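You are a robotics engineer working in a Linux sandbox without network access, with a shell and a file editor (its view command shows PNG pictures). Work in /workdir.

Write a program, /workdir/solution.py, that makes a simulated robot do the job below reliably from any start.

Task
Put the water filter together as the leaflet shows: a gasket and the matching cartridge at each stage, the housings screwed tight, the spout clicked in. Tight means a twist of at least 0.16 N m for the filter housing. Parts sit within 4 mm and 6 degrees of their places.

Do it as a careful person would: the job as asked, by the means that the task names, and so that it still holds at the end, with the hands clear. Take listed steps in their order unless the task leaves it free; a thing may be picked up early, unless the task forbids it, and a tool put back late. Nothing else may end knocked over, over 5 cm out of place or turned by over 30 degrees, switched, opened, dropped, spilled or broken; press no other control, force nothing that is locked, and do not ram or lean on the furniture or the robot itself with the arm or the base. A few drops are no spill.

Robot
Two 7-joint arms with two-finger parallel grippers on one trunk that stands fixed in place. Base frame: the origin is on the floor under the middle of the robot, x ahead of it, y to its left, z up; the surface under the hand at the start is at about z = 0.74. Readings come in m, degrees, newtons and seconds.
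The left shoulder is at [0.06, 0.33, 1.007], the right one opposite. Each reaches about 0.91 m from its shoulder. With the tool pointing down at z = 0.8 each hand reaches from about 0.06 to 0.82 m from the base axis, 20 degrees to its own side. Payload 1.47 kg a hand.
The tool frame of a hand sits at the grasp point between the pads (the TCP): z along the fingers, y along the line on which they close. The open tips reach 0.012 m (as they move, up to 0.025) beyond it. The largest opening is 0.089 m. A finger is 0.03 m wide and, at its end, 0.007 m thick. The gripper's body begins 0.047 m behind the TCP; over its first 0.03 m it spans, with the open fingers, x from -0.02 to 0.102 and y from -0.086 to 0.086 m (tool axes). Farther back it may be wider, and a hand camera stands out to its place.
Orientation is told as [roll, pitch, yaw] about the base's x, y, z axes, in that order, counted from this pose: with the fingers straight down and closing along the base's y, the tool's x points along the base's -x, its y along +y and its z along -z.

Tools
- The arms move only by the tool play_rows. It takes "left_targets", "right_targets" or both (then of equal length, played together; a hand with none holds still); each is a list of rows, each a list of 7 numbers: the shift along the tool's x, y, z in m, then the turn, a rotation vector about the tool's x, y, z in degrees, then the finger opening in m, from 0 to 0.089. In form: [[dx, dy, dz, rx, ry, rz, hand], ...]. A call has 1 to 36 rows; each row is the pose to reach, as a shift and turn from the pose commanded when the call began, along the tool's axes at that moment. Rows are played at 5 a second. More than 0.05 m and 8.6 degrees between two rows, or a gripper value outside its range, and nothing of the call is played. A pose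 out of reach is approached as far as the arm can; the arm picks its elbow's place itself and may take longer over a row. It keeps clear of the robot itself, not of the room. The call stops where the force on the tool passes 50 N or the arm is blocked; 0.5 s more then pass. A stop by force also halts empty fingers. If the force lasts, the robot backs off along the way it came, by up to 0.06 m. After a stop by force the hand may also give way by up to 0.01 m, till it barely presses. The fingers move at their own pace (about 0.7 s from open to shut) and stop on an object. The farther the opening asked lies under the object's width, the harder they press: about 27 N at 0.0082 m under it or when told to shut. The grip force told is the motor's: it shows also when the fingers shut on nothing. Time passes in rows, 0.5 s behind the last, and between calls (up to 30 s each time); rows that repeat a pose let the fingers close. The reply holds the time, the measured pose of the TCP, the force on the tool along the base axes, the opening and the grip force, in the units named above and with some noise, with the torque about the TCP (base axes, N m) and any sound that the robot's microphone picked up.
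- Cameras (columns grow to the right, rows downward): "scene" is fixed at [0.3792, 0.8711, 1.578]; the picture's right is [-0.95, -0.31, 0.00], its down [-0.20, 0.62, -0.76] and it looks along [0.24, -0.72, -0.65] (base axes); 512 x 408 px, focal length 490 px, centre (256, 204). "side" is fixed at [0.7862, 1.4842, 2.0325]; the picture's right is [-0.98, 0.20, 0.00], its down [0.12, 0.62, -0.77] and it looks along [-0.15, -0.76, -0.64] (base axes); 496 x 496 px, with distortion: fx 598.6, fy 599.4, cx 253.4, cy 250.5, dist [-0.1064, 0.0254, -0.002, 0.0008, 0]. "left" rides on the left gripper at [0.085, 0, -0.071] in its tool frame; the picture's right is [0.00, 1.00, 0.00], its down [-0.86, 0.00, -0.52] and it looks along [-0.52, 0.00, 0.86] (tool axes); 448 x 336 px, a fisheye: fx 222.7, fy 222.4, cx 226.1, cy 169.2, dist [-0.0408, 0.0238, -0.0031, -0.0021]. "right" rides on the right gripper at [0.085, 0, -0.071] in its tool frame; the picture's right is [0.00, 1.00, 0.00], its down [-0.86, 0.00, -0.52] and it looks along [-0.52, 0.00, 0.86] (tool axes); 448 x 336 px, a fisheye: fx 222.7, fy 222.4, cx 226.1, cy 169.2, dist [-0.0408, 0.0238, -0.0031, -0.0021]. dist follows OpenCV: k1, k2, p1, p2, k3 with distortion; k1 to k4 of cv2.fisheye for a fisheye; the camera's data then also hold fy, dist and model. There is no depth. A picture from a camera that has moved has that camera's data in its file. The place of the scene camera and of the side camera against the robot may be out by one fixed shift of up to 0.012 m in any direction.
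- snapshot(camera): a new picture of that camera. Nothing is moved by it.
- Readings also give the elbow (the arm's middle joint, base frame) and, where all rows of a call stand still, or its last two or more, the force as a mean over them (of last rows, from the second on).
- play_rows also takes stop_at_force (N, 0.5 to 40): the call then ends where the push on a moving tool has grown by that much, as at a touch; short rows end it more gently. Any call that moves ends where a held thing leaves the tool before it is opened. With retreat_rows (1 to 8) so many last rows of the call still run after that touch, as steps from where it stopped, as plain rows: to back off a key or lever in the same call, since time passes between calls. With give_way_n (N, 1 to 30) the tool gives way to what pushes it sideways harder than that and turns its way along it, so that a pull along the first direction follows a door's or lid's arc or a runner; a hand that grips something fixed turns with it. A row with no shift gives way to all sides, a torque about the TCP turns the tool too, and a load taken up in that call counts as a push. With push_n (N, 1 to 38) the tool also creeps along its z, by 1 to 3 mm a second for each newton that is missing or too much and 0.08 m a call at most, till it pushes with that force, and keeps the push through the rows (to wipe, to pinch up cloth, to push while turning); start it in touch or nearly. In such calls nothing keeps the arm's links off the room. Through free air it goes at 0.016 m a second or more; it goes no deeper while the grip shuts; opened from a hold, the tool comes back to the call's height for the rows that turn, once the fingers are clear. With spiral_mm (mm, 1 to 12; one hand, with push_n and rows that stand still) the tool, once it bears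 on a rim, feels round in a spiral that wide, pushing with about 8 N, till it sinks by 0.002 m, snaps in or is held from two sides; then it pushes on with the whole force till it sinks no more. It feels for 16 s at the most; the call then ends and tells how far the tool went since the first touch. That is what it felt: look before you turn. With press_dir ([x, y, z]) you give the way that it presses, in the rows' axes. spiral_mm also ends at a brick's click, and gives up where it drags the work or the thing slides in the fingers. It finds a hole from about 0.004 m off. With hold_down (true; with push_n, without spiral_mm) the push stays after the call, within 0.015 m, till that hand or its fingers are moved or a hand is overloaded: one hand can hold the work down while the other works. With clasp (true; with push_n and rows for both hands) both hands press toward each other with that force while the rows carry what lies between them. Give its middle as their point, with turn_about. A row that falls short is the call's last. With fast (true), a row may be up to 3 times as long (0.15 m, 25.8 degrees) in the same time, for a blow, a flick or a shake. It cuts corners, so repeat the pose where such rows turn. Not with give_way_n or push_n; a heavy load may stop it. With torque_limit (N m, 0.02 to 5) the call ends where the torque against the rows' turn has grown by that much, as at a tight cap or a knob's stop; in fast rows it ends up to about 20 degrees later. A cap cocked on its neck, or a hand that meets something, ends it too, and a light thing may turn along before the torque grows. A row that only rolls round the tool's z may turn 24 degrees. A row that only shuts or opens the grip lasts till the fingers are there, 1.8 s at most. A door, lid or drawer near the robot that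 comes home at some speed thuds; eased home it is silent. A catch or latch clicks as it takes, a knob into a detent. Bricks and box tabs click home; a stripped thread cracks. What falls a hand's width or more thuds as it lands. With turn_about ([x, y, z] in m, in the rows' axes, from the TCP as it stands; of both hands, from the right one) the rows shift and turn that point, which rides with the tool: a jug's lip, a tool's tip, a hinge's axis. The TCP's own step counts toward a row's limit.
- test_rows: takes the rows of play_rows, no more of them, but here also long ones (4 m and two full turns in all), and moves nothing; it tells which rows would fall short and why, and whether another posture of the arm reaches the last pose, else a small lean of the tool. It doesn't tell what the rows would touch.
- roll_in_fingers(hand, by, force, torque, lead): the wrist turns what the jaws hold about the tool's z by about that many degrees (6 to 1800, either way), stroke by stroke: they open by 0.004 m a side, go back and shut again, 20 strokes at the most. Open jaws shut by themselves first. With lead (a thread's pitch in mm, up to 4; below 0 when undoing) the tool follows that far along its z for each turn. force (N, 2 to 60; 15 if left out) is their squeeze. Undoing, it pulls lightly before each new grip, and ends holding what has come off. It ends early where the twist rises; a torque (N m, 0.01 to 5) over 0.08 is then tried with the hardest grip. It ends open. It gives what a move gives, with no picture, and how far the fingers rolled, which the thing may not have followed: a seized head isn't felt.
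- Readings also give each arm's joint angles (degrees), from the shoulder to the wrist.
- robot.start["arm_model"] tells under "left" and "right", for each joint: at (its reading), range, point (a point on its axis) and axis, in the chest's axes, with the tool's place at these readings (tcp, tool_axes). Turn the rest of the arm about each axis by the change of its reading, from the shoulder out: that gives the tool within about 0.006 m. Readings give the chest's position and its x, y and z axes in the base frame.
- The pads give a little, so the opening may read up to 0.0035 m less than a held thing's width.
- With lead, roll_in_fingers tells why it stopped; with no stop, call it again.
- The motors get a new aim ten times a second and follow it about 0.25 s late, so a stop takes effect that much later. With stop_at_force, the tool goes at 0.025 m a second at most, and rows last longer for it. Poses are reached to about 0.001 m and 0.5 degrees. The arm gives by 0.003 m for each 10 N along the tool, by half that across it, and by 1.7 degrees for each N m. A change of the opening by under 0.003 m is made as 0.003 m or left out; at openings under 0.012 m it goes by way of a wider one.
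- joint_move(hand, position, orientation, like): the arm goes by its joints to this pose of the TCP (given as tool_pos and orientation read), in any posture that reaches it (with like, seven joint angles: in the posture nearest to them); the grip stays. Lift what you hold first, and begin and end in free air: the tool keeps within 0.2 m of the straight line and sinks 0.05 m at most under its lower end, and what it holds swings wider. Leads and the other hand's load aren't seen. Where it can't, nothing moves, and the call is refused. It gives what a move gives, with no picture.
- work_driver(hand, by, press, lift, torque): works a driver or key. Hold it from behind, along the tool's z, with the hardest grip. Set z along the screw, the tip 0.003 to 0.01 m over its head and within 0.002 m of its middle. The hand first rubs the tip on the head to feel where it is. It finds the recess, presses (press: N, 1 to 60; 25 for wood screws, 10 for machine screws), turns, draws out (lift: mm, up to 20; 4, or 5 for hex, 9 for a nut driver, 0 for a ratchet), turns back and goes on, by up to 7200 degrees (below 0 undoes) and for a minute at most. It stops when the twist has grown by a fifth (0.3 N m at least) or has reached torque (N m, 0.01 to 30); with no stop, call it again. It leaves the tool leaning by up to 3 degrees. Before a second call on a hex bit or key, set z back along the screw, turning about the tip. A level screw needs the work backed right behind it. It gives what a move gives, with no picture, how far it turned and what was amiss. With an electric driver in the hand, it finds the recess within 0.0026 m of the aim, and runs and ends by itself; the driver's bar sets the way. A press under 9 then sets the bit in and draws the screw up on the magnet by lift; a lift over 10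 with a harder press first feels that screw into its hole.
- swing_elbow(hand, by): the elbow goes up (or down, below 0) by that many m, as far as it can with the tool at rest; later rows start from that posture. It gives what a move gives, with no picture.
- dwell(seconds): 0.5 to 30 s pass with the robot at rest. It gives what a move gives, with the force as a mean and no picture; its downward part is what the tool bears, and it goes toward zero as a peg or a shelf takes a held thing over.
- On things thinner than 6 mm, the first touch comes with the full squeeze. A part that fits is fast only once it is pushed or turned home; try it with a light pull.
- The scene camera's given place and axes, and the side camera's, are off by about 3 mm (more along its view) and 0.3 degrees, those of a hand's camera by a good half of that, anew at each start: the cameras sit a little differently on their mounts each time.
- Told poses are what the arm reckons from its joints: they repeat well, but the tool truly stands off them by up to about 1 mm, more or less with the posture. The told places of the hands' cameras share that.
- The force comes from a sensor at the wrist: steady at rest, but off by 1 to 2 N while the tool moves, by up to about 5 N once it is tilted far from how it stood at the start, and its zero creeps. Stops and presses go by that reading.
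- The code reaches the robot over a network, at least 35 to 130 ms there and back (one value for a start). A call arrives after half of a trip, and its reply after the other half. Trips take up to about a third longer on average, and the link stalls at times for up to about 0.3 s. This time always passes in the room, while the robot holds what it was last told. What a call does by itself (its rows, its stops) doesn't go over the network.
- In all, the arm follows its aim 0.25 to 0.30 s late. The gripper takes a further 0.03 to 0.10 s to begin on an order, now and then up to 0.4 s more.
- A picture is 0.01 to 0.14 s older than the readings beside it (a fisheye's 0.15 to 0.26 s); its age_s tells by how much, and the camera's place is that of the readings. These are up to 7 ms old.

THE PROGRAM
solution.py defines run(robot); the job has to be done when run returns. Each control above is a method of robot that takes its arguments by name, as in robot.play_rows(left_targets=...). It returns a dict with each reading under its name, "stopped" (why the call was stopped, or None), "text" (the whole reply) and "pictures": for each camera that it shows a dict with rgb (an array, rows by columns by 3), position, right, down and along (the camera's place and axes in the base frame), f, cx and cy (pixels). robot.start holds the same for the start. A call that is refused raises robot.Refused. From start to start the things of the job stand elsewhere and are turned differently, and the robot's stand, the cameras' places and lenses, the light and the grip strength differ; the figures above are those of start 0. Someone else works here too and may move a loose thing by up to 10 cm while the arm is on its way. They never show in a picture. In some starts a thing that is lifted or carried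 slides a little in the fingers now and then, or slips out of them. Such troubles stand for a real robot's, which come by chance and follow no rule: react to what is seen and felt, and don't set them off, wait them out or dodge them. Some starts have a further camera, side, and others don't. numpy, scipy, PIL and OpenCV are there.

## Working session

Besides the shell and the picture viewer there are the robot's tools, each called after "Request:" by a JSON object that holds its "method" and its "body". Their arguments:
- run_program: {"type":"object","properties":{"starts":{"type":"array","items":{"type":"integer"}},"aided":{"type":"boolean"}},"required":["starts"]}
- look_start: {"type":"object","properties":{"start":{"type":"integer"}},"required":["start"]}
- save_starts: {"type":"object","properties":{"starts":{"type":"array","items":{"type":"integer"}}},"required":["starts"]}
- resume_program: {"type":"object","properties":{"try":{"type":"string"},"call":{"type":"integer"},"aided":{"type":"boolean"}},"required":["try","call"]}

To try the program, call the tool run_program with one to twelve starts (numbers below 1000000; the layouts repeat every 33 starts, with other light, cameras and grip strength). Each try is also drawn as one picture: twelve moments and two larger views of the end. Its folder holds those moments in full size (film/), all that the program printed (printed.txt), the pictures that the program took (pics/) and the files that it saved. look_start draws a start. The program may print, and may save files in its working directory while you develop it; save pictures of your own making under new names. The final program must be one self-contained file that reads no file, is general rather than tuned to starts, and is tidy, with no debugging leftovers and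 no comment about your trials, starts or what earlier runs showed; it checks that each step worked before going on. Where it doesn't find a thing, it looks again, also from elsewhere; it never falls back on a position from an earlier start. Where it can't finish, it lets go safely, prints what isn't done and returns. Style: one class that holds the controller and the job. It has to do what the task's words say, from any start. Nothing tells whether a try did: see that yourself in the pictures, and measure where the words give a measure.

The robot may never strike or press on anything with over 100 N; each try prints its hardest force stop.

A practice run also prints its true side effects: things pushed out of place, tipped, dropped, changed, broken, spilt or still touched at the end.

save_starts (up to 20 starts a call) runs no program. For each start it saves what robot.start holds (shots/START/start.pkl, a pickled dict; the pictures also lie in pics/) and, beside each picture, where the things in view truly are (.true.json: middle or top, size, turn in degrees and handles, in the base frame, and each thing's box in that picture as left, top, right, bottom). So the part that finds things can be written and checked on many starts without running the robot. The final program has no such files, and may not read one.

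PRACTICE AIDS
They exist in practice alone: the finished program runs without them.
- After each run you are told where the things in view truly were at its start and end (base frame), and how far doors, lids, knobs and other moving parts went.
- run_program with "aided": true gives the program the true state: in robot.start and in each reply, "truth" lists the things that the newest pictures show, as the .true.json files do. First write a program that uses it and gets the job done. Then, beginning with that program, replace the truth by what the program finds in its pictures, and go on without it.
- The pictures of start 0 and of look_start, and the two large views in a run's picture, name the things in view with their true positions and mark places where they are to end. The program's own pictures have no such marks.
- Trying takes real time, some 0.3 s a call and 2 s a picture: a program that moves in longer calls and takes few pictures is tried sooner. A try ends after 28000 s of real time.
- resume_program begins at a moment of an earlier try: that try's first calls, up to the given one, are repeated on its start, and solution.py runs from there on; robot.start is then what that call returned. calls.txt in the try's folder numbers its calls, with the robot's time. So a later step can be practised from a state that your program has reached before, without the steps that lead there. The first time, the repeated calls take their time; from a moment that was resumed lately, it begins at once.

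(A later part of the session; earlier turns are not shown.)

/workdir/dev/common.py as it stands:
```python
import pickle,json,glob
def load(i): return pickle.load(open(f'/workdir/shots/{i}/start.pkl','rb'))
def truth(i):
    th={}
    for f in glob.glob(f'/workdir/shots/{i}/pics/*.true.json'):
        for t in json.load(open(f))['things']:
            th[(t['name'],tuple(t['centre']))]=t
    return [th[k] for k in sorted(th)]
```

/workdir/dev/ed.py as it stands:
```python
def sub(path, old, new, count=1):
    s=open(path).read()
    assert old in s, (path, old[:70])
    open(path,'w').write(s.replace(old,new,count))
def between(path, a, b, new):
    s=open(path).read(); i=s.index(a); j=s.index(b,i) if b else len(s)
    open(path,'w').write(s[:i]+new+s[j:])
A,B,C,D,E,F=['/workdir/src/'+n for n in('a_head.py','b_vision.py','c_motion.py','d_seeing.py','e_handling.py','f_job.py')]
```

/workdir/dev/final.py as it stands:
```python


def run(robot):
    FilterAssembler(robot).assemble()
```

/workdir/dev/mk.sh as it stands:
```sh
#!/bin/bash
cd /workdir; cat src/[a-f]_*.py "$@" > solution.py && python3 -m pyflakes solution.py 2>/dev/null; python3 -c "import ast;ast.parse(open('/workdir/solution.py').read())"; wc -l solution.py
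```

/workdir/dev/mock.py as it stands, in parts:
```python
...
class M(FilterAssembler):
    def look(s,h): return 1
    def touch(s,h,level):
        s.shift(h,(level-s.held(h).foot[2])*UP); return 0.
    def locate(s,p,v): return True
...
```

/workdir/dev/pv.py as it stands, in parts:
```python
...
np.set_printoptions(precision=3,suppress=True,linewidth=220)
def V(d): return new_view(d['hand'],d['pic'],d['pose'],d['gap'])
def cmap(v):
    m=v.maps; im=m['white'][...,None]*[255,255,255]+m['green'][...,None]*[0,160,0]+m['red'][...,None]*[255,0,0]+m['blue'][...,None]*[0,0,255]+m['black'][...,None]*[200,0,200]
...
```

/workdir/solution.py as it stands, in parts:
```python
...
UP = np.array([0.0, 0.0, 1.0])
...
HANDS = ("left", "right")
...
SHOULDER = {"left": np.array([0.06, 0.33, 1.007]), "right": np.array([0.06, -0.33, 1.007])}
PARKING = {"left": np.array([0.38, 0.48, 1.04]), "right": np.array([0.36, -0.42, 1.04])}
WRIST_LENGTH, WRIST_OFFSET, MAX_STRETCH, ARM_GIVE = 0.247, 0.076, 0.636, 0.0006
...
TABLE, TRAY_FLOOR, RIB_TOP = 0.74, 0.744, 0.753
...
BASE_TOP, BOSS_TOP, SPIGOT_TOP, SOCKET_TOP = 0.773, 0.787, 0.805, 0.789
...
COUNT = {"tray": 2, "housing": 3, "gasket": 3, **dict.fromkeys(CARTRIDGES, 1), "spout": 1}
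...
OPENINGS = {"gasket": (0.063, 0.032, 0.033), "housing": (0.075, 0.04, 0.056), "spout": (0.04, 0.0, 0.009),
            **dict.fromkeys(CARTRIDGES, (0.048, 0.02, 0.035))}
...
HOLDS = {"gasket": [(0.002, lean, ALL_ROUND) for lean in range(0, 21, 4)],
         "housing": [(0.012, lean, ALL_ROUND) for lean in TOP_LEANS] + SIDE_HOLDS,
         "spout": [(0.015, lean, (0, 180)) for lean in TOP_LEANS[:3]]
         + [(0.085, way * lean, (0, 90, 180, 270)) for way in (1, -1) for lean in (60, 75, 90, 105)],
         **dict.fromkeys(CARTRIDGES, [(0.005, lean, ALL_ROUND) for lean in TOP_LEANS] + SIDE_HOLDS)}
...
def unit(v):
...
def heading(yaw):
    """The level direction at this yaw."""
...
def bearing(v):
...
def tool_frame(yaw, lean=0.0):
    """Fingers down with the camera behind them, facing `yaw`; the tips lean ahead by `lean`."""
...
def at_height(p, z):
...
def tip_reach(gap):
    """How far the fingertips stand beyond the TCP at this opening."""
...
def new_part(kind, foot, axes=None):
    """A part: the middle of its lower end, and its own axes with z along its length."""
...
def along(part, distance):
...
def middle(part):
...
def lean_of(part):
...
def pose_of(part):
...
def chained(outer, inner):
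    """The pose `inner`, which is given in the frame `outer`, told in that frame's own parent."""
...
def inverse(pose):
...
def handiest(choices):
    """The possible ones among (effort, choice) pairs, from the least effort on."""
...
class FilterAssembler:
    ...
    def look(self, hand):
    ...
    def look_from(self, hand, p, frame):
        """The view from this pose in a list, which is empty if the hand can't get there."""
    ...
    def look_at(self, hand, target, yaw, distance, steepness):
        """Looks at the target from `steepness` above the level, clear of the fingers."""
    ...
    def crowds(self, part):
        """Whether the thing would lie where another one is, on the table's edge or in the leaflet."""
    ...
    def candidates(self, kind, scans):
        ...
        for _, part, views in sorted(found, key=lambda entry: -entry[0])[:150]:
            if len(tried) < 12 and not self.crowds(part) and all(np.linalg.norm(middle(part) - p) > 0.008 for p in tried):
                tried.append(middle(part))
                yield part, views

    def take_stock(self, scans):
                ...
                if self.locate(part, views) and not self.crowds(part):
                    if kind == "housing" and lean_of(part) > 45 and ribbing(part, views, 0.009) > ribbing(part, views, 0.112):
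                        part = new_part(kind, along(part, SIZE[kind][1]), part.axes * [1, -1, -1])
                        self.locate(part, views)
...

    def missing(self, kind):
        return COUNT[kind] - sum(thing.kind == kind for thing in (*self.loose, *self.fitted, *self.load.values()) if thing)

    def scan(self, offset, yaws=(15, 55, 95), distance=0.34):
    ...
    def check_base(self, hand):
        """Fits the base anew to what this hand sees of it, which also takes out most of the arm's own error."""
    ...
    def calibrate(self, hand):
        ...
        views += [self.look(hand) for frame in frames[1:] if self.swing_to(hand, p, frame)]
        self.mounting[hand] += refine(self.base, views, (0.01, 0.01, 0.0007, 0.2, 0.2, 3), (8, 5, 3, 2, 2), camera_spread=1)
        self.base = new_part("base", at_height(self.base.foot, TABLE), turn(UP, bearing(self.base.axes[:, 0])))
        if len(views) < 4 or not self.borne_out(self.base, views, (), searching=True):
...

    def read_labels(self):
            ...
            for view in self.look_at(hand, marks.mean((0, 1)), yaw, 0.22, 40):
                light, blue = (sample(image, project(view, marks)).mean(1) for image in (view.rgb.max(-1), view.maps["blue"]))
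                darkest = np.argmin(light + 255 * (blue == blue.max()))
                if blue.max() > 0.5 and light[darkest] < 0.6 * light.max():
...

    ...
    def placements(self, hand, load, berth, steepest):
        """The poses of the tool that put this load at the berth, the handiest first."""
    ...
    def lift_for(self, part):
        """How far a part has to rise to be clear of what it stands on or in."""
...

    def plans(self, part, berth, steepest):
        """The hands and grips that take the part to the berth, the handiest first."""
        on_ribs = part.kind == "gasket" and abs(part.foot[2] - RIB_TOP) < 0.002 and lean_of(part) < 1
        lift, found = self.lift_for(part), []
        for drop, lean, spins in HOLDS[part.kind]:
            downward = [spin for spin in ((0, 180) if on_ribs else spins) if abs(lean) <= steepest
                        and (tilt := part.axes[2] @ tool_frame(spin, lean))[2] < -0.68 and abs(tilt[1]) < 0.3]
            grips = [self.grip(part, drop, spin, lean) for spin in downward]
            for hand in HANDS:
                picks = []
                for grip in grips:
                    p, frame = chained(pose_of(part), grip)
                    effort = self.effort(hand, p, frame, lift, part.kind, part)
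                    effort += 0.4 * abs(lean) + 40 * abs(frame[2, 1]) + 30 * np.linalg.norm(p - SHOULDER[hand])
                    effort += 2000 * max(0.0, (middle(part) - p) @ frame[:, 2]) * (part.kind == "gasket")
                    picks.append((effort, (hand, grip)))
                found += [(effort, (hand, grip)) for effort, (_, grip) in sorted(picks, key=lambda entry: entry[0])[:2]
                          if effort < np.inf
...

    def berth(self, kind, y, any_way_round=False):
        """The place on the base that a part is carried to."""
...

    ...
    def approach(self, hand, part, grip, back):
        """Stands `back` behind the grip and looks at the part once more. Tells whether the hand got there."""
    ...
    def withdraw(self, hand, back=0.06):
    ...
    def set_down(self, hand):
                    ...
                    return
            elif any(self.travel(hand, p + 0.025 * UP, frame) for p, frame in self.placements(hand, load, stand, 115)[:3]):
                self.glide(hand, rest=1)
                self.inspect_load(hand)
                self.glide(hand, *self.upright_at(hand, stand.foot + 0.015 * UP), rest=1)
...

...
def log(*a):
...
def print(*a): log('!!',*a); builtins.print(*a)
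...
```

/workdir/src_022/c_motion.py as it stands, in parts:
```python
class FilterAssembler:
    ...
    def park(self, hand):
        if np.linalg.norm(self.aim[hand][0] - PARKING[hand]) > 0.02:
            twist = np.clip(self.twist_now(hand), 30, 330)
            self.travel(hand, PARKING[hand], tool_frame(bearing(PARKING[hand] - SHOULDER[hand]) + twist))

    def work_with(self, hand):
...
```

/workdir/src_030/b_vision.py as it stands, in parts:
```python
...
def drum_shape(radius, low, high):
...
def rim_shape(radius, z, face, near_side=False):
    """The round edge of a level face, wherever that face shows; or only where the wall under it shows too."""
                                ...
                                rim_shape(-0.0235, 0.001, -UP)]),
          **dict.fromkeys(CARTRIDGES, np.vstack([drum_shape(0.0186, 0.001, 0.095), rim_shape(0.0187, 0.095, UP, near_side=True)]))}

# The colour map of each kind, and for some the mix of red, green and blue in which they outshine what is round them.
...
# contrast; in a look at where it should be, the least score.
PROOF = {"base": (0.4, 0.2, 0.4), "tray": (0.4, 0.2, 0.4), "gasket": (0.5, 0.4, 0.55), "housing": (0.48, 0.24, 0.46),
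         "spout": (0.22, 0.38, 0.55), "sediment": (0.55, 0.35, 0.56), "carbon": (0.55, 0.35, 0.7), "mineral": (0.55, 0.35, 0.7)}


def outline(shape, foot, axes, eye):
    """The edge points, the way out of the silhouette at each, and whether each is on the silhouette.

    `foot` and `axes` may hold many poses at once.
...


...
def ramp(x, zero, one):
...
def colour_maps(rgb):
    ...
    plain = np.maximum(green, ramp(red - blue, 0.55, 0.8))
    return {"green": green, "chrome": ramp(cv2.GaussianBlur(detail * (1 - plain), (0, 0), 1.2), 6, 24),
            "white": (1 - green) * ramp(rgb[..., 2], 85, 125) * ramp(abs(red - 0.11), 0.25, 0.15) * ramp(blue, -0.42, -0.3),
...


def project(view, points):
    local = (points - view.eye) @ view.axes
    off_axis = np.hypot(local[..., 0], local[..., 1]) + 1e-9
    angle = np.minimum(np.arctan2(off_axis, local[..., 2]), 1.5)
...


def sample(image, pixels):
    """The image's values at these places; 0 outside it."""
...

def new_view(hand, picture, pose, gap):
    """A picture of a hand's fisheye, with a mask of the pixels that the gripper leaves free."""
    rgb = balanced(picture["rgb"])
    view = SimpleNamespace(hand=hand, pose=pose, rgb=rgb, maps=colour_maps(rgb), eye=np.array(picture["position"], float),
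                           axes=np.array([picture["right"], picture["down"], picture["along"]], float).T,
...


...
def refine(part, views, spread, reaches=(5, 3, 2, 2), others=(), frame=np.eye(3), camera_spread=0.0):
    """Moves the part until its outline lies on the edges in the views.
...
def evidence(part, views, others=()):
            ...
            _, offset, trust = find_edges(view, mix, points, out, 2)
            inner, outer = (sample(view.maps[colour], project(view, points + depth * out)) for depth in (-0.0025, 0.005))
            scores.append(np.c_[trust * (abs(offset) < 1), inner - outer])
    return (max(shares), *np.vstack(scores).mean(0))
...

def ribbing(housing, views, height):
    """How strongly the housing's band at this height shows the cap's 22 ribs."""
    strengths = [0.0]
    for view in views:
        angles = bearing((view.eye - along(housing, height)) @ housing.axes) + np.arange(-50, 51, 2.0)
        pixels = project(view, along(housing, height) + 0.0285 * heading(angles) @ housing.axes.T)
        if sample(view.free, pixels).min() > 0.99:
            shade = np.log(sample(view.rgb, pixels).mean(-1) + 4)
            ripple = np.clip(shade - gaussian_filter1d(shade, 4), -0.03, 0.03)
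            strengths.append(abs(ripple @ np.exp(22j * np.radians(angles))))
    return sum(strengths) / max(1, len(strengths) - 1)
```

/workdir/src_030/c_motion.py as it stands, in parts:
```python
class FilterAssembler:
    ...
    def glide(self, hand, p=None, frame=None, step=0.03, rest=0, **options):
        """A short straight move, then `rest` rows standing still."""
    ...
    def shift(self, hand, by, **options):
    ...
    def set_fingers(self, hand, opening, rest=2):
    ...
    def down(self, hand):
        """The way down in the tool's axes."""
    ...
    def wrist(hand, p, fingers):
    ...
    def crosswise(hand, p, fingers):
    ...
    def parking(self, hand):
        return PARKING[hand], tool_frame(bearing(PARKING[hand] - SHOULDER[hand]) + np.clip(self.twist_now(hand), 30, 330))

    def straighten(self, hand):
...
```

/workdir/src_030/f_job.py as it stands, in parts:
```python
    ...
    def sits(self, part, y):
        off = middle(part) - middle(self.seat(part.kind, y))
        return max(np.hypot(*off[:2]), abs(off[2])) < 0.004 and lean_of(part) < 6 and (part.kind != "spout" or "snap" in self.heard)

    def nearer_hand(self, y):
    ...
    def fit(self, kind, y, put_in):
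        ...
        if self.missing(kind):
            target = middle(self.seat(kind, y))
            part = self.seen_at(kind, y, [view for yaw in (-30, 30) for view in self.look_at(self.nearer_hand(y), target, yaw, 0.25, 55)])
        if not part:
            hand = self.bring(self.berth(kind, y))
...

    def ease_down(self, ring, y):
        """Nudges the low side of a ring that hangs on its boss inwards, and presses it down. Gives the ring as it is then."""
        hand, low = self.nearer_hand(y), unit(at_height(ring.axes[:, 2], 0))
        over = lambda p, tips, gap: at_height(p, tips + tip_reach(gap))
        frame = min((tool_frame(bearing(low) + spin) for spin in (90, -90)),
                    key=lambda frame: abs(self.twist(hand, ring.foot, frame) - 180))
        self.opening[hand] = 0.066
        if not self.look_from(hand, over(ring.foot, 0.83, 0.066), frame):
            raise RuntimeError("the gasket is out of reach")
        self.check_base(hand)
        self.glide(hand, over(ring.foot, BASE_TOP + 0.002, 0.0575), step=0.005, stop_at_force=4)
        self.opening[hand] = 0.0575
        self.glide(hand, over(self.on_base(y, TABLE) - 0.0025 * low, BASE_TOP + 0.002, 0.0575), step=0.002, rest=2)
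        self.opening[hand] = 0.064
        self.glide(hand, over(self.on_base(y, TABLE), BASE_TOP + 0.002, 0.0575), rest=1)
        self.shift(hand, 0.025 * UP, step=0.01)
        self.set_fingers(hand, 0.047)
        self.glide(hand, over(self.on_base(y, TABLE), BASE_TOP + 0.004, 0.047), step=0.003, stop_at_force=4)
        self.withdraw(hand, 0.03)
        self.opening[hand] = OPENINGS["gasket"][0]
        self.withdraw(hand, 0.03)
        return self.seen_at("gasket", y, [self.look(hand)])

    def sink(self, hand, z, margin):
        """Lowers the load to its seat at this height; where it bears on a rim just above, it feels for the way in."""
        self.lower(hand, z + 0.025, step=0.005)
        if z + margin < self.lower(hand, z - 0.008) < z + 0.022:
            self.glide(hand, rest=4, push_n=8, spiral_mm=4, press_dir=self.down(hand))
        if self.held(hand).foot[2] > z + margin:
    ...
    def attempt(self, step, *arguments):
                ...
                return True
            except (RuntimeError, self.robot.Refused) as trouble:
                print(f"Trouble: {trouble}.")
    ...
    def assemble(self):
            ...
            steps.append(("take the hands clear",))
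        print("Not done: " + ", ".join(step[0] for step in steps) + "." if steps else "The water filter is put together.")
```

```bash
cd /workdir/dev; grep -n "view.hand\|\.hand" ../src/*.py; python3 - <<'EOF'
from ed import *
sub(B,'''np.vstack([drum_shape(0.0186, 0.001, 0.095), rim_shape(0.0187, 0.095, UP, near_side=True)]))}''',
 '''np.vstack([drum_shape(0.0186, 0.001, 0.095),
                                                 rim_shape(0.0187, 0.095, UP, near_side=True)]))}''')
between(B,'PROOF = {','\n\ndef outline','''PROOF = {"base": (0.4, 0.2, 0.4), "tray": (0.4, 0.2, 0.4), "gasket": (0.5, 0.4, 0.55),
         "housing": (0.48, 0.24, 0.46), "spout": (0.22, 0.38, 0.55),
         "sediment": (0.55, 0.35, 0.56), "carbon": (0.55, 0.35, 0.7), "mineral": (0.55, 0.35, 0.7)}
''')
between(B,'''    return {"green": green''','\n\ndef project','''    pale = ramp(rgb[..., 2], 85, 125) * ramp(abs(red - 0.11), 0.25, 0.15) * ramp(blue, -0.42, -0.3)
    grey = ramp(red + blue, -0.22, -0.1) * ramp(red, 0.45, 0.3) * ramp(blue - red, 0.5, 0.3)
    return {"green": green, "white": pale * (1 - green), "black": grey * ramp(light, 110, 78),
            "red": ramp(red + blue, 0.15, 0.35) * ramp(red, 0.4, 0.6), "blue": ramp(blue - red, 0.25, 0.55),
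            "chrome": ramp(cv2.GaussianBlur(detail * (1 - plain), (0, 0), 1.2), 6, 24)}
''')
sub(B,'def new_view(hand, picture, pose, gap):','def new_view(picture, pose, gap):')
sub(B,'SimpleNamespace(hand=hand, pose=pose,','SimpleNamespace(pose=pose,')
sub(D,'new_view(hand, picture,','new_view(picture,')
sub('pv.py',"def V(d): return new_view(d['hand'],d['pic'],d['pose'],d['gap'])","def V(d):\n    v=new_view(d['pic'],d['pose'],d['gap']); v.hand=d['hand']; return v")
sub(B,'''            inner, outer = (sample(view.maps[colour], project(view, points + depth * out)) for depth in (-0.0025, 0.005))
''','''            inner = sample(view.maps[colour], project(view, points - 0.0025 * out))
            outer = sample(view.maps[colour], project(view, points + 0.005 * out))
''')
sub(C,'''            if self.wrist(hand, places, fingers)[0].max() > MAX_STRETCH + 0.004 \\
                    or self.crosswise(hand, places, fingers).max() > 0.9 or (self.clearance(poses, bulk) < needed).any():
''','''            if (self.wrist(hand, places, fingers)[0].max() > MAX_STRETCH + 0.004
                    or self.crosswise(hand, places, fingers).max() > 0.9
                    or (self.clearance(poses, bulk) < needed).any()):
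''')
sub(C,'''        return PARKING[hand], tool_frame(bearing(PARKING[hand] - SHOULDER[hand]) + np.clip(self.twist_now(hand), 30, 330))
''','''        twist = np.clip(self.twist_now(hand), 30, 330)
        return PARKING[hand], tool_frame(bearing(PARKING[hand] - SHOULDER[hand]) + twist)
''')
sub(D,'''            if len(tried) < 12 and not self.crowds(part) and all(np.linalg.norm(middle(part) - p) > 0.008 for p in tried):
''','''            is_new = all(np.linalg.norm(middle(part) - p) > 0.008 for p in tried)
            if is_new and len(tried) < 12 and not self.crowds(part):
''')
sub(D,'''                    if kind == "housing" and lean_of(part) > 45 and ribbing(part, views, 0.009) > ribbing(part, views, 0.112):
''','''                    if kind == "housing" and lean_of(part) > 45 and has_cap_at_foot(part, views):
''')
between(B,'def ribbing(',None,'''def ribbing(housing, views, height):
    """How strongly the housing's band at this height shows the cap's 22 ribs."""
    strengths = [0.0]
    for view in views:
        angles = bearing((view.eye - along(housing, height)) @ housing.axes) + np.arange(-50, 51, 2.0)
        pixels = project(view, along(housing, height) + 0.0285 * heading(angles) @ housing.axes.T)
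        if sample(view.free, pixels).min() > 0.99:
            shade = np.log(sample(view.rgb, pixels).mean(-1) + 4)
            ripple = np.clip(shade - gaussian_filter1d(shade, 4), -0.03, 0.03)
            strengths.append(abs(ripple @ np.exp(22j * np.radians(angles))))
    return sum(strengths) / max(1, len(strengths) - 1)


def has_cap_at_foot(housing, views):
    """Whether a lying housing has been taken for the wrong way round."""
    return ribbing(housing, views, 0.009) > ribbing(housing, views, 0.112)

''')
sub(D,'''        return COUNT[kind] - sum(thing.kind == kind for thing in (*self.loose, *self.fitted, *self.load.values()) if thing)
''','''        accounted_for = self.loose + self.fitted + [load for load in self.load.values() if load]
        return COUNT[kind] - sum(thing.kind == kind for thing in accounted_for)
''')
sub(D,'''        self.mounting[hand] += refine(self.base, views, (0.01, 0.01, 0.0007, 0.2, 0.2, 3), (8, 5, 3, 2, 2), camera_spread=1)
''','''        spread = (0.01, 0.01, 0.0007, 0.2, 0.2, 3)
        self.mounting[hand] += refine(self.base, views, spread, (8, 5, 3, 2, 2), camera_spread=1)
''')
sub(D,'''                light, blue = (sample(image, project(view, marks)).mean(1) for image in (view.rgb.max(-1), view.maps["blue"]))
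''','''                pixels = project(view, marks)
                light, blue = (sample(image, pixels).mean(1) for image in (view.rgb.max(-1), view.maps["blue"]))
''')
between(E,"    def plans(self, part, berth, steepest):","    def berth(",'''    def plans(self, part, berth, steepest):
        """The hands and grips that take the part to the berth, if there is one, the handiest first."""
        on_ribs = part.kind == "gasket" and abs(part.foot[2] - RIB_TOP) < 0.002 and lean_of(part) < 1
        found = []
        for drop, lean, spins in HOLDS[part.kind]:
            uphill = {spin: part.axes[2] @ tool_frame(spin, lean) for spin in ((0, 180) if on_ribs else spins)}
            grips = [self.grip(part, drop, spin, lean) for spin, (_, closing, fingers) in uphill.items()
                     if abs(lean) <= steepest and fingers < -0.68 and abs(closing) < 0.3]
            for hand in HANDS:
                picks = [(self.grip_effort(hand, part, grip) + 0.4 * abs(lean), grip) for grip in grips]
                for effort, grip in sorted(picks, key=lambda entry: entry[0])[:2]:
                    load = new_part(part.kind, *inverse(grip))
                    if effort < np.inf and (not berth or self.placements(hand, load, berth, steepest)):
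                        found.append((effort, (hand, grip)))
        return handiest(found)

''')
sub(E,"    def plans(self,",'''    def grip_effort(self, hand, part, grip):
        """How awkward it is to take the part with this grip; a ring also has to lie well between the pads."""
        p, frame = chained(pose_of(part), grip)
        shallowness = max(0.0, (middle(part) - p) @ frame[:, 2]) * (part.kind == "gasket")
        return (self.effort(hand, p, frame, self.lift_for(part), part.kind, part) + 2000 * shallowness
                + 40 * abs(frame[2, 1]) + 30 * np.linalg.norm(p - SHOULDER[hand]))

    def plans(self,''')
sub(E,'''        return (np.inf if room < 0.0015 else 2500 * max(0.0, 0.012 - room)) + 25 * crosswise ** 2 \\
            + 0.02 * abs(twist - self.twist_now(hand)) + 0.3 * max(0.0, abs(twist - 180) - 160)
''','''        if room < 0.0015:
            return np.inf
        return (2500 * max(0.0, 0.012 - room) + 25 * crosswise ** 2
                + 0.02 * abs(twist - self.twist_now(hand)) + 0.3 * max(0.0, abs(twist - 180) - 160))
''')
sub(E,'''                if self.approach(hand, part, grip, 0.13) and self.approach(hand, part, grip, 0.06) \\
                        and self.arm_can(hand, [chained(pose_of(part), grip)]):
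''','''                near = all(self.approach(hand, part, grip, back) for back in (0.13, 0.06))
                if near and self.arm_can(hand, [chained(pose_of(part), grip)]):
''')
sub(E,'''            elif any(self.travel(hand, p + 0.025 * UP, frame) for p, frame in self.placements(hand, load, stand, 115)[:3]):
''','''            elif any(self.travel(hand, p + 0.025 * UP, frame)
                     for p, frame in self.placements(hand, load, stand, 115)[:3]):
''')
sub(F,'''        return max(np.hypot(*off[:2]), abs(off[2])) < 0.004 and lean_of(part) < 6 and (part.kind != "spout" or "snap" in self.heard)
''','''        is_fast = part.kind != "spout" or "snap" in self.heard
        return is_fast and max(np.hypot(*off[:2]), abs(off[2])) < 0.004 and lean_of(part) < 6
''')
sub(F,'''            target = middle(self.seat(kind, y))
            part = self.seen_at(kind, y, [view for yaw in (-30, 30) for view in self.look_at(self.nearer_hand(y), target, yaw, 0.25, 55)])
''','''            hand, target = self.nearer_hand(y), middle(self.seat(kind, y))
            views = [view for yaw in (-30, 30) for view in self.look_at(hand, target, yaw, 0.25, 55)]
            part = self.seen_at(kind, y, views)
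''')
between(F,"    def ease_down(self, ring, y):","    def sink(",'''    def ease_down(self, ring, y):
        """Nudges the low side of a ring that hangs on its boss inwards and presses it down. Gives the ring as it is."""
        def tips_at(p, z, gap):
            return at_height(p, z + tip_reach(gap))

        hand, low = self.nearer_hand(y), unit(at_height(ring.axes[:, 2], 0))
        wide, snug, narrow = 0.066, 0.0575, 0.047
        frame = min((tool_frame(bearing(low) + spin) for spin in (90, -90)),
                    key=lambda frame: abs(self.twist(hand, ring.foot, frame) - 180))
        self.opening[hand] = wide
        if not self.look_from(hand, tips_at(ring.foot, 0.83, wide), frame):
            raise RuntimeError("the gasket is out of reach")
        self.check_base(hand)
        boss = self.on_base(y, TABLE)
        self.glide(hand, tips_at(ring.foot, BASE_TOP + 0.002, snug), step=0.005, stop_at_force=4)
        self.opening[hand] = snug
        self.glide(hand, tips_at(boss - 0.0025 * low, BASE_TOP + 0.002, snug), step=0.002, rest=2)
        self.opening[hand] = wide - 0.002
        self.glide(hand, tips_at(boss, BASE_TOP + 0.002, snug), rest=1)
        self.shift(hand, 0.025 * UP, step=0.01)
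        self.set_fingers(hand, narrow)
        self.glide(hand, tips_at(boss, BASE_TOP + 0.004, narrow), step=0.003, stop_at_force=4)
        self.withdraw(hand, 0.03)
        self.opening[hand] = OPENINGS["gasket"][0]
        self.withdraw(hand, 0.03)
        return self.seen_at("gasket", y, [self.look(hand)])

''')
sub(F,'''        print("Not done: " + ", ".join(step[0] for step in steps) + "." if steps else "The water filter is put together.")
''','''        left_over = ", ".join(step[0] for step in steps)
        print(f"Not done: {left_over}." if steps else "The water filter is put together.")
''')
EOF
cd ..; awk 'length>120 {print FILENAME": "FNR": "$0}' src/*.py; tail -c 300 src/b_vision.py | cat -A | tail -4; head -3 src/c_motion.py; tail -5 src/f_job.py | cat -A | cut -c1-60;  dev/mk.sh dev/final.py; python3 dev/lint.py; python3 - <<'EOF'
import re
s=open('/workdir/solution.py').read()
print([s[:m.start()].count('\n') for m in re.finditer(r'\n\n\n\n',s)], [s[:m.start()].count('\n') for m in re.finditer(r'[^\n]\n(def|class) ',s)],[s[:m.start()].count('\n') for m in re.finditer(r'[^\n]\n\n(def|class) ',s)], [s[:m.start()].count('\n') for m in re.finditer(r' \n',s)])
EOF
```

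```text
../src/b_vision.py:130:def new_view(hand, picture, pose, gap):
../src/d_seeing.py:6:        view = new_view(hand, picture, self.pose(hand), self.gap(hand))
def has_cap_at_foot(housing, views):$
    """Whether a lying housing has been taken for the wrong way round."""$
    return ribbing(housing, views, 0.009) > ribbing(housing, views, 0.112)$
$

class FilterAssembler:
    """The controller of both arms, what they see, and the job."""
            steps.pop(0)$
        if not any(self.attempt(self.clear_hands, put_away) 
            steps.append(("take the hands clear",))$
        left_over = ", ".join(step[0] for step in steps)$
        print(f"Not done: {left_over}." if steps else "The w
1528 solution.py
unused run
no such set() unused set()
long lines 0
[] [] [236, 316] []
```

```bash
cd /workdir/dev; timeout 550 python3 mock.py "range(0,33,2)" > /tmp/n1.txt 2>&1 & timeout 550 python3 mock.py "range(1,33,2)" > /tmp/n2.txt 2>&1; wait; cat /tmp/m1.txt /tmp/m2.txt | sed 's/ t [0-9]* cpu [0-9]*//' | grep -v Gimbal > /tmp/a; cat /tmp/n1.txt /tmp/n2.txt | sed 's/ t [0-9]* cpu [0-9]*//' | grep -v Gimbal > /tmp/b; diff /tmp/a /tmp/b && echo same; cd ..; dev/mk.sh dev/dbg3.py
```

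```text
1,66c1,28
< The water filter is put together.
< 0 [] gL:4 gL:0 gL:0 mL:10 cL:10 sL:10 hR:18 hL:0 hR:10 hL:0 hR:0 hR:0 sR:2
< The water filter is put together.
< 2 [-86] gL:0 gL:0 gL:0 mL:10 cL:0 sL:0 hR:0 RELAY(0) hL:0 hL:0 hR:18 hL:0 x hR:21 RELAY(75) hL:0 hL:0 sR:2
< The water filter is put together.
< 4 [112] gL:0 gL:0 gL:0 mL:0 cL:0 sL:0 hR:10 RELAY(10) hL:0 hL:0 hR:18 hL:0 hR:15 RELAY(75) hL:0 hL:0 sR:2
< The water filter is put together.
< 6 [] gL:4 gL:0 gL:0 mL:10 cL:10 sL:10 hR:18 hL:0 hR:10 hL:0 hR:0 hR:0 sR:2
< The water filter is put together.
< 8 [] gL:0 gL:0 gL:0 mL:10 cL:0 sL:0 hR:10 RELAY(10) hL:0 hL:0 hR:18 hL:0 hR:10 hL:0 sR:2
< The water filter is put together.
< 10 [] gL:4 gL:0 gL:0 mL:10 cL:0 sL:0 hR:18 hL:0 hR:10 hL:0 hR:0 hR:0 sR:2
< The water filter is put together.
< 12 [] gL:8 gL:0 gL:0 mL:18 cL:0 sL:0 hR:10 hL:0 hR:0 hR:0 hR:0 hR:0 sR:2
< The water filter is put together.
< 14 [] gL:4 gL:0 gL:0 mL:10 cL:0 sL:0 hR:18 hL:0 hR:10 hL:0 hR:10 hR:0 sR:2
< The water filter is put together.
< 16 [] gL:0 gL:0 gL:0 mL:0 cL:0 sL:0 hR:25 hL:0 hR:18 hL:0 hR:10 hR:0 sR:2
< The water filter is put together.
< 18 [145] gL:8 gL:0 gL:0 mL:18 cL:0 sL:0 hR:10 hL:0 hR:0 hR:0 hR:15 RELAY(75) hR:0 hR:0 sR:2
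< The water filter is put together.
< 20 [] gL:4 gL:0 gL:0 mL:10 cL:0 sL:0 hR:18 hL:0 hR:10 hL:0 hR:10 hR:0 sR:2
< The water filter is put together.
< 22 [61] gL:4 gL:0 gL:0 mL:10 cL:0 sL:10 hR:18 hL:0 hR:10 hL:0 hR:15 RELAY(90) hR:0 hR:0 sR:2
< The water filter is put together.
< 24 [] gL:4 gL:0 gL:0 mL:10 cL:0 sL:10 hR:18 hL:0 hR:10 hL:0 hR:0 hR:0 sR:2
< The water filter is put together.
< 26 [57] gL:4 gL:0 gL:0 mL:10 cL:10 sL:10 hR:18 hL:0 hR:10 hL:0 hR:0 RELAY(89) hR:0 hR:0 sR:2
< The water filter is put together.
< 28 [-71, -166] gL:4 gL:0 gL:0 mL:10 cL:0 sL:0 hR:18 hL:0 hR:46 RELAY(45) hR:10 hL:0 hR:46 RELAY(45) hR:0 hR:0 sR:2
< The water filter is put together.
< 30 [9, 136] gL:4 gL:0 gL:0 mL:10 cL:0 sL:0 hR:18 hL:0 hL:46 RELAY(45) hL:10 hL:0 hR:15 RELAY(90) hR:0 hR:0 sR:2
< The water filter is put together.
< 32 [49] gL:8 gL:0 gL:0 mL:18 cL:0 sL:0 hR:10 hL:0 hR:10 hR:0 hR:15 RELAY(90) hR:0 hR:0 sR:2
< The water filter is put together.
< 1 [63] gL:8 gL:0 gL:0 mL:10 cL:0 sL:0 hR:18 hL:0 hR:10 hL:0 hR:21 RELAY(75) hR:0 hR:0 sR:2
< The water filter is put together.
< 3 [91] gL:0 gL:0 gL:0 mL:0 cL:0 sL:0 hR:10 RELAY(10) hL:0 hL:0 hR:18 hL:0 hR:15 RELAY(90) hL:0 hL:0 sR:2
< The water filter is put together.
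< 5 [110] gL:4 gL:0 gL:0 mL:10 cL:0 sL:0 hR:18 hL:0 hR:10 hL:0 hR:21 RELAY(75) hR:0 hR:0 sR:2
< The water filter is put together.
< 7 [] gL:4 gL:0 gL:0 mL:10 cL:0 sL:0 hR:18 hL:0 hR:10 hL:0 hR:10 hR:0 sR:2
< The water filter is put together.
< 9 [-5] gL:0 gL:0 gL:0 mL:10 cL:0 sL:10 hR:25 hL:0 hR:18 hL:0 hR:0 RELAY(89) hR:10 hR:0 sR:2
< The water filter is put together.
< 11 [] gL:0 gL:0 gL:0 mL:10 cL:0 sL:0 hR:25 hL:0 hR:18 hL:0 hR:10 hR:0 sR:2
< The water filter is put together.
< 13 [-14, -98] gL:4 gL:0 gL:0 mL:10 cL:0 sL:0 hR:18 hL:0 hR:0 RELAY(89) hR:10 hL:0 hR:0 RELAY(89) hR:0 hR:0 sR:2
< The water filter is put together.
< 15 [] gL:0 gL:0 gL:0 mL:0 cL:0 sL:0 hR:10 RELAY(10) hL:0 hL:0 hR:18 hL:0 hR:10 hL:0 sR:2
< The water filter is put together.
< 17 [] gL:16 gL:4 gL:0 mL:18 cL:10 sL:0 hR:10 hL:0 hR:0 hR:0 hR:10 hR:0 sR:2
< The water filter is put together.
< 19 [] gL:0 gL:0 gL:0 mL:10 cL:0 sL:0 hR:25 hL:0 hR:18 hL:0 hR:10 hR:0 sR:2
< The water filter is put together.
< 21 [38] gL:4 gL:0 gL:0 mL:10 cL:0 sL:0 hR:18 hL:0 hR:10 hL:0 hR:0 RELAY(89) hR:0 hR:0 sR:2
< The water filter is put together.
< 23 [152] gL:4 gL:0 gL:0 mL:10 cL:10 sL:0 hR:18 hL:0 hR:10 hL:0 hR:21 RELAY(75) hR:0 hR:0 sR:2
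< The water filter is put together.
< 25 [-30] gL:4 gL:0 gL:0 mL:10 cL:0 sL:0 hR:18 hL:0 hR:10 hL:0 hR:21 RELAY(75) hR:0 hR:0 sR:2
< The water filter is put together.
< 27 [75] gL:4 gL:0 gL:0 mL:10 cL:0 sL:0 hR:18 hL:0 hR:10 hL:0 hR:33 RELAY(60) hR:0 hR:0 sR:2
< The water filter is put together.
< 29 [-38] gL:4 gL:0 gL:0 mL:10 cL:10 sL:0 hR:18 hL:0 hR:10 hL:0 hR:0 RELAY(89) hR:0 hR:0 sR:2
< The water filter is put together.
< 31 [118] gL:16 gL:4 gL:0 mL:18 cL:10 sL:0 hR:10 hL:0 hR:0 hR:0 hR:15 RELAY(75) hR:0 hR:0 sR:2
---
> Traceback (most recent call last):
>   File "/workdir/dev/mock.py", line 67, in <module>
>     try: c.assemble()
>          ~~~~~~~~~~^^
>   File "<string>", line 1519, in assemble
>   File "<string>", line 1496, in attempt
>   File "<string>", line 1451, in fit_gasket
>   File "<string>", line 1355, in fit
>   File "<string>", line 1315, in bring
>   File "<string>", line 1246, in hover
>   File "<string>", line 1010, in check_base
>   File "<string>", line 485, in evidence
>   File "<string>", line 414, in silhouette
> AttributeError: 'int' object has no attribute 'eye'
> Traceback (most recent call last):
>   File "/workdir/dev/mock.py", line 67, in <module>
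>     try: c.assemble()
>          ~~~~~~~~~~^^
>   File "<string>", line 1519, in assemble
>   File "<string>", line 1496, in attempt
>   File "<string>", line 1451, in fit_gasket
>   File "<string>", line 1355, in fit
>   File "<string>", line 1315, in bring
>   File "<string>", line 1246, in hover
>   File "<string>", line 1010, in check_base
>   File "<string>", line 485, in evidence
>   File "<string>", line 414, in silhouette
> AttributeError: 'int' object has no attribute 'eye'
1598 solution.py
```

```bash
cd /workdir/dev; python3 - <<'EOF'
from ed import *
sub('mock.py',"    def look(s,h): return 1\n","    def look(s,h): return 1\n    def check_base(s,h): return [1]\n")
sub(F,"except (RuntimeError, self.robot.Refused) as trouble:","except (RuntimeError, ValueError, self.robot.Refused) as trouble:")
EOF
timeout 550 python3 mock.py "range(0,33,2)" > /tmp/n1.txt 2>&1 & timeout 550 python3 mock.py "range(1,33,2)" > /tmp/n2.txt 2>&1; wait; cat /tmp/n1.txt /tmp/n2.txt | sed 's/ t [0-9]* cpu [0-9]*//' | grep -v Gimbal > /tmp/b; diff /tmp/a /tmp/b | head -20 && echo same; cd ..; dev/mk.sh dev/dbg3.py
```

```text
same
1598 solution.py
```

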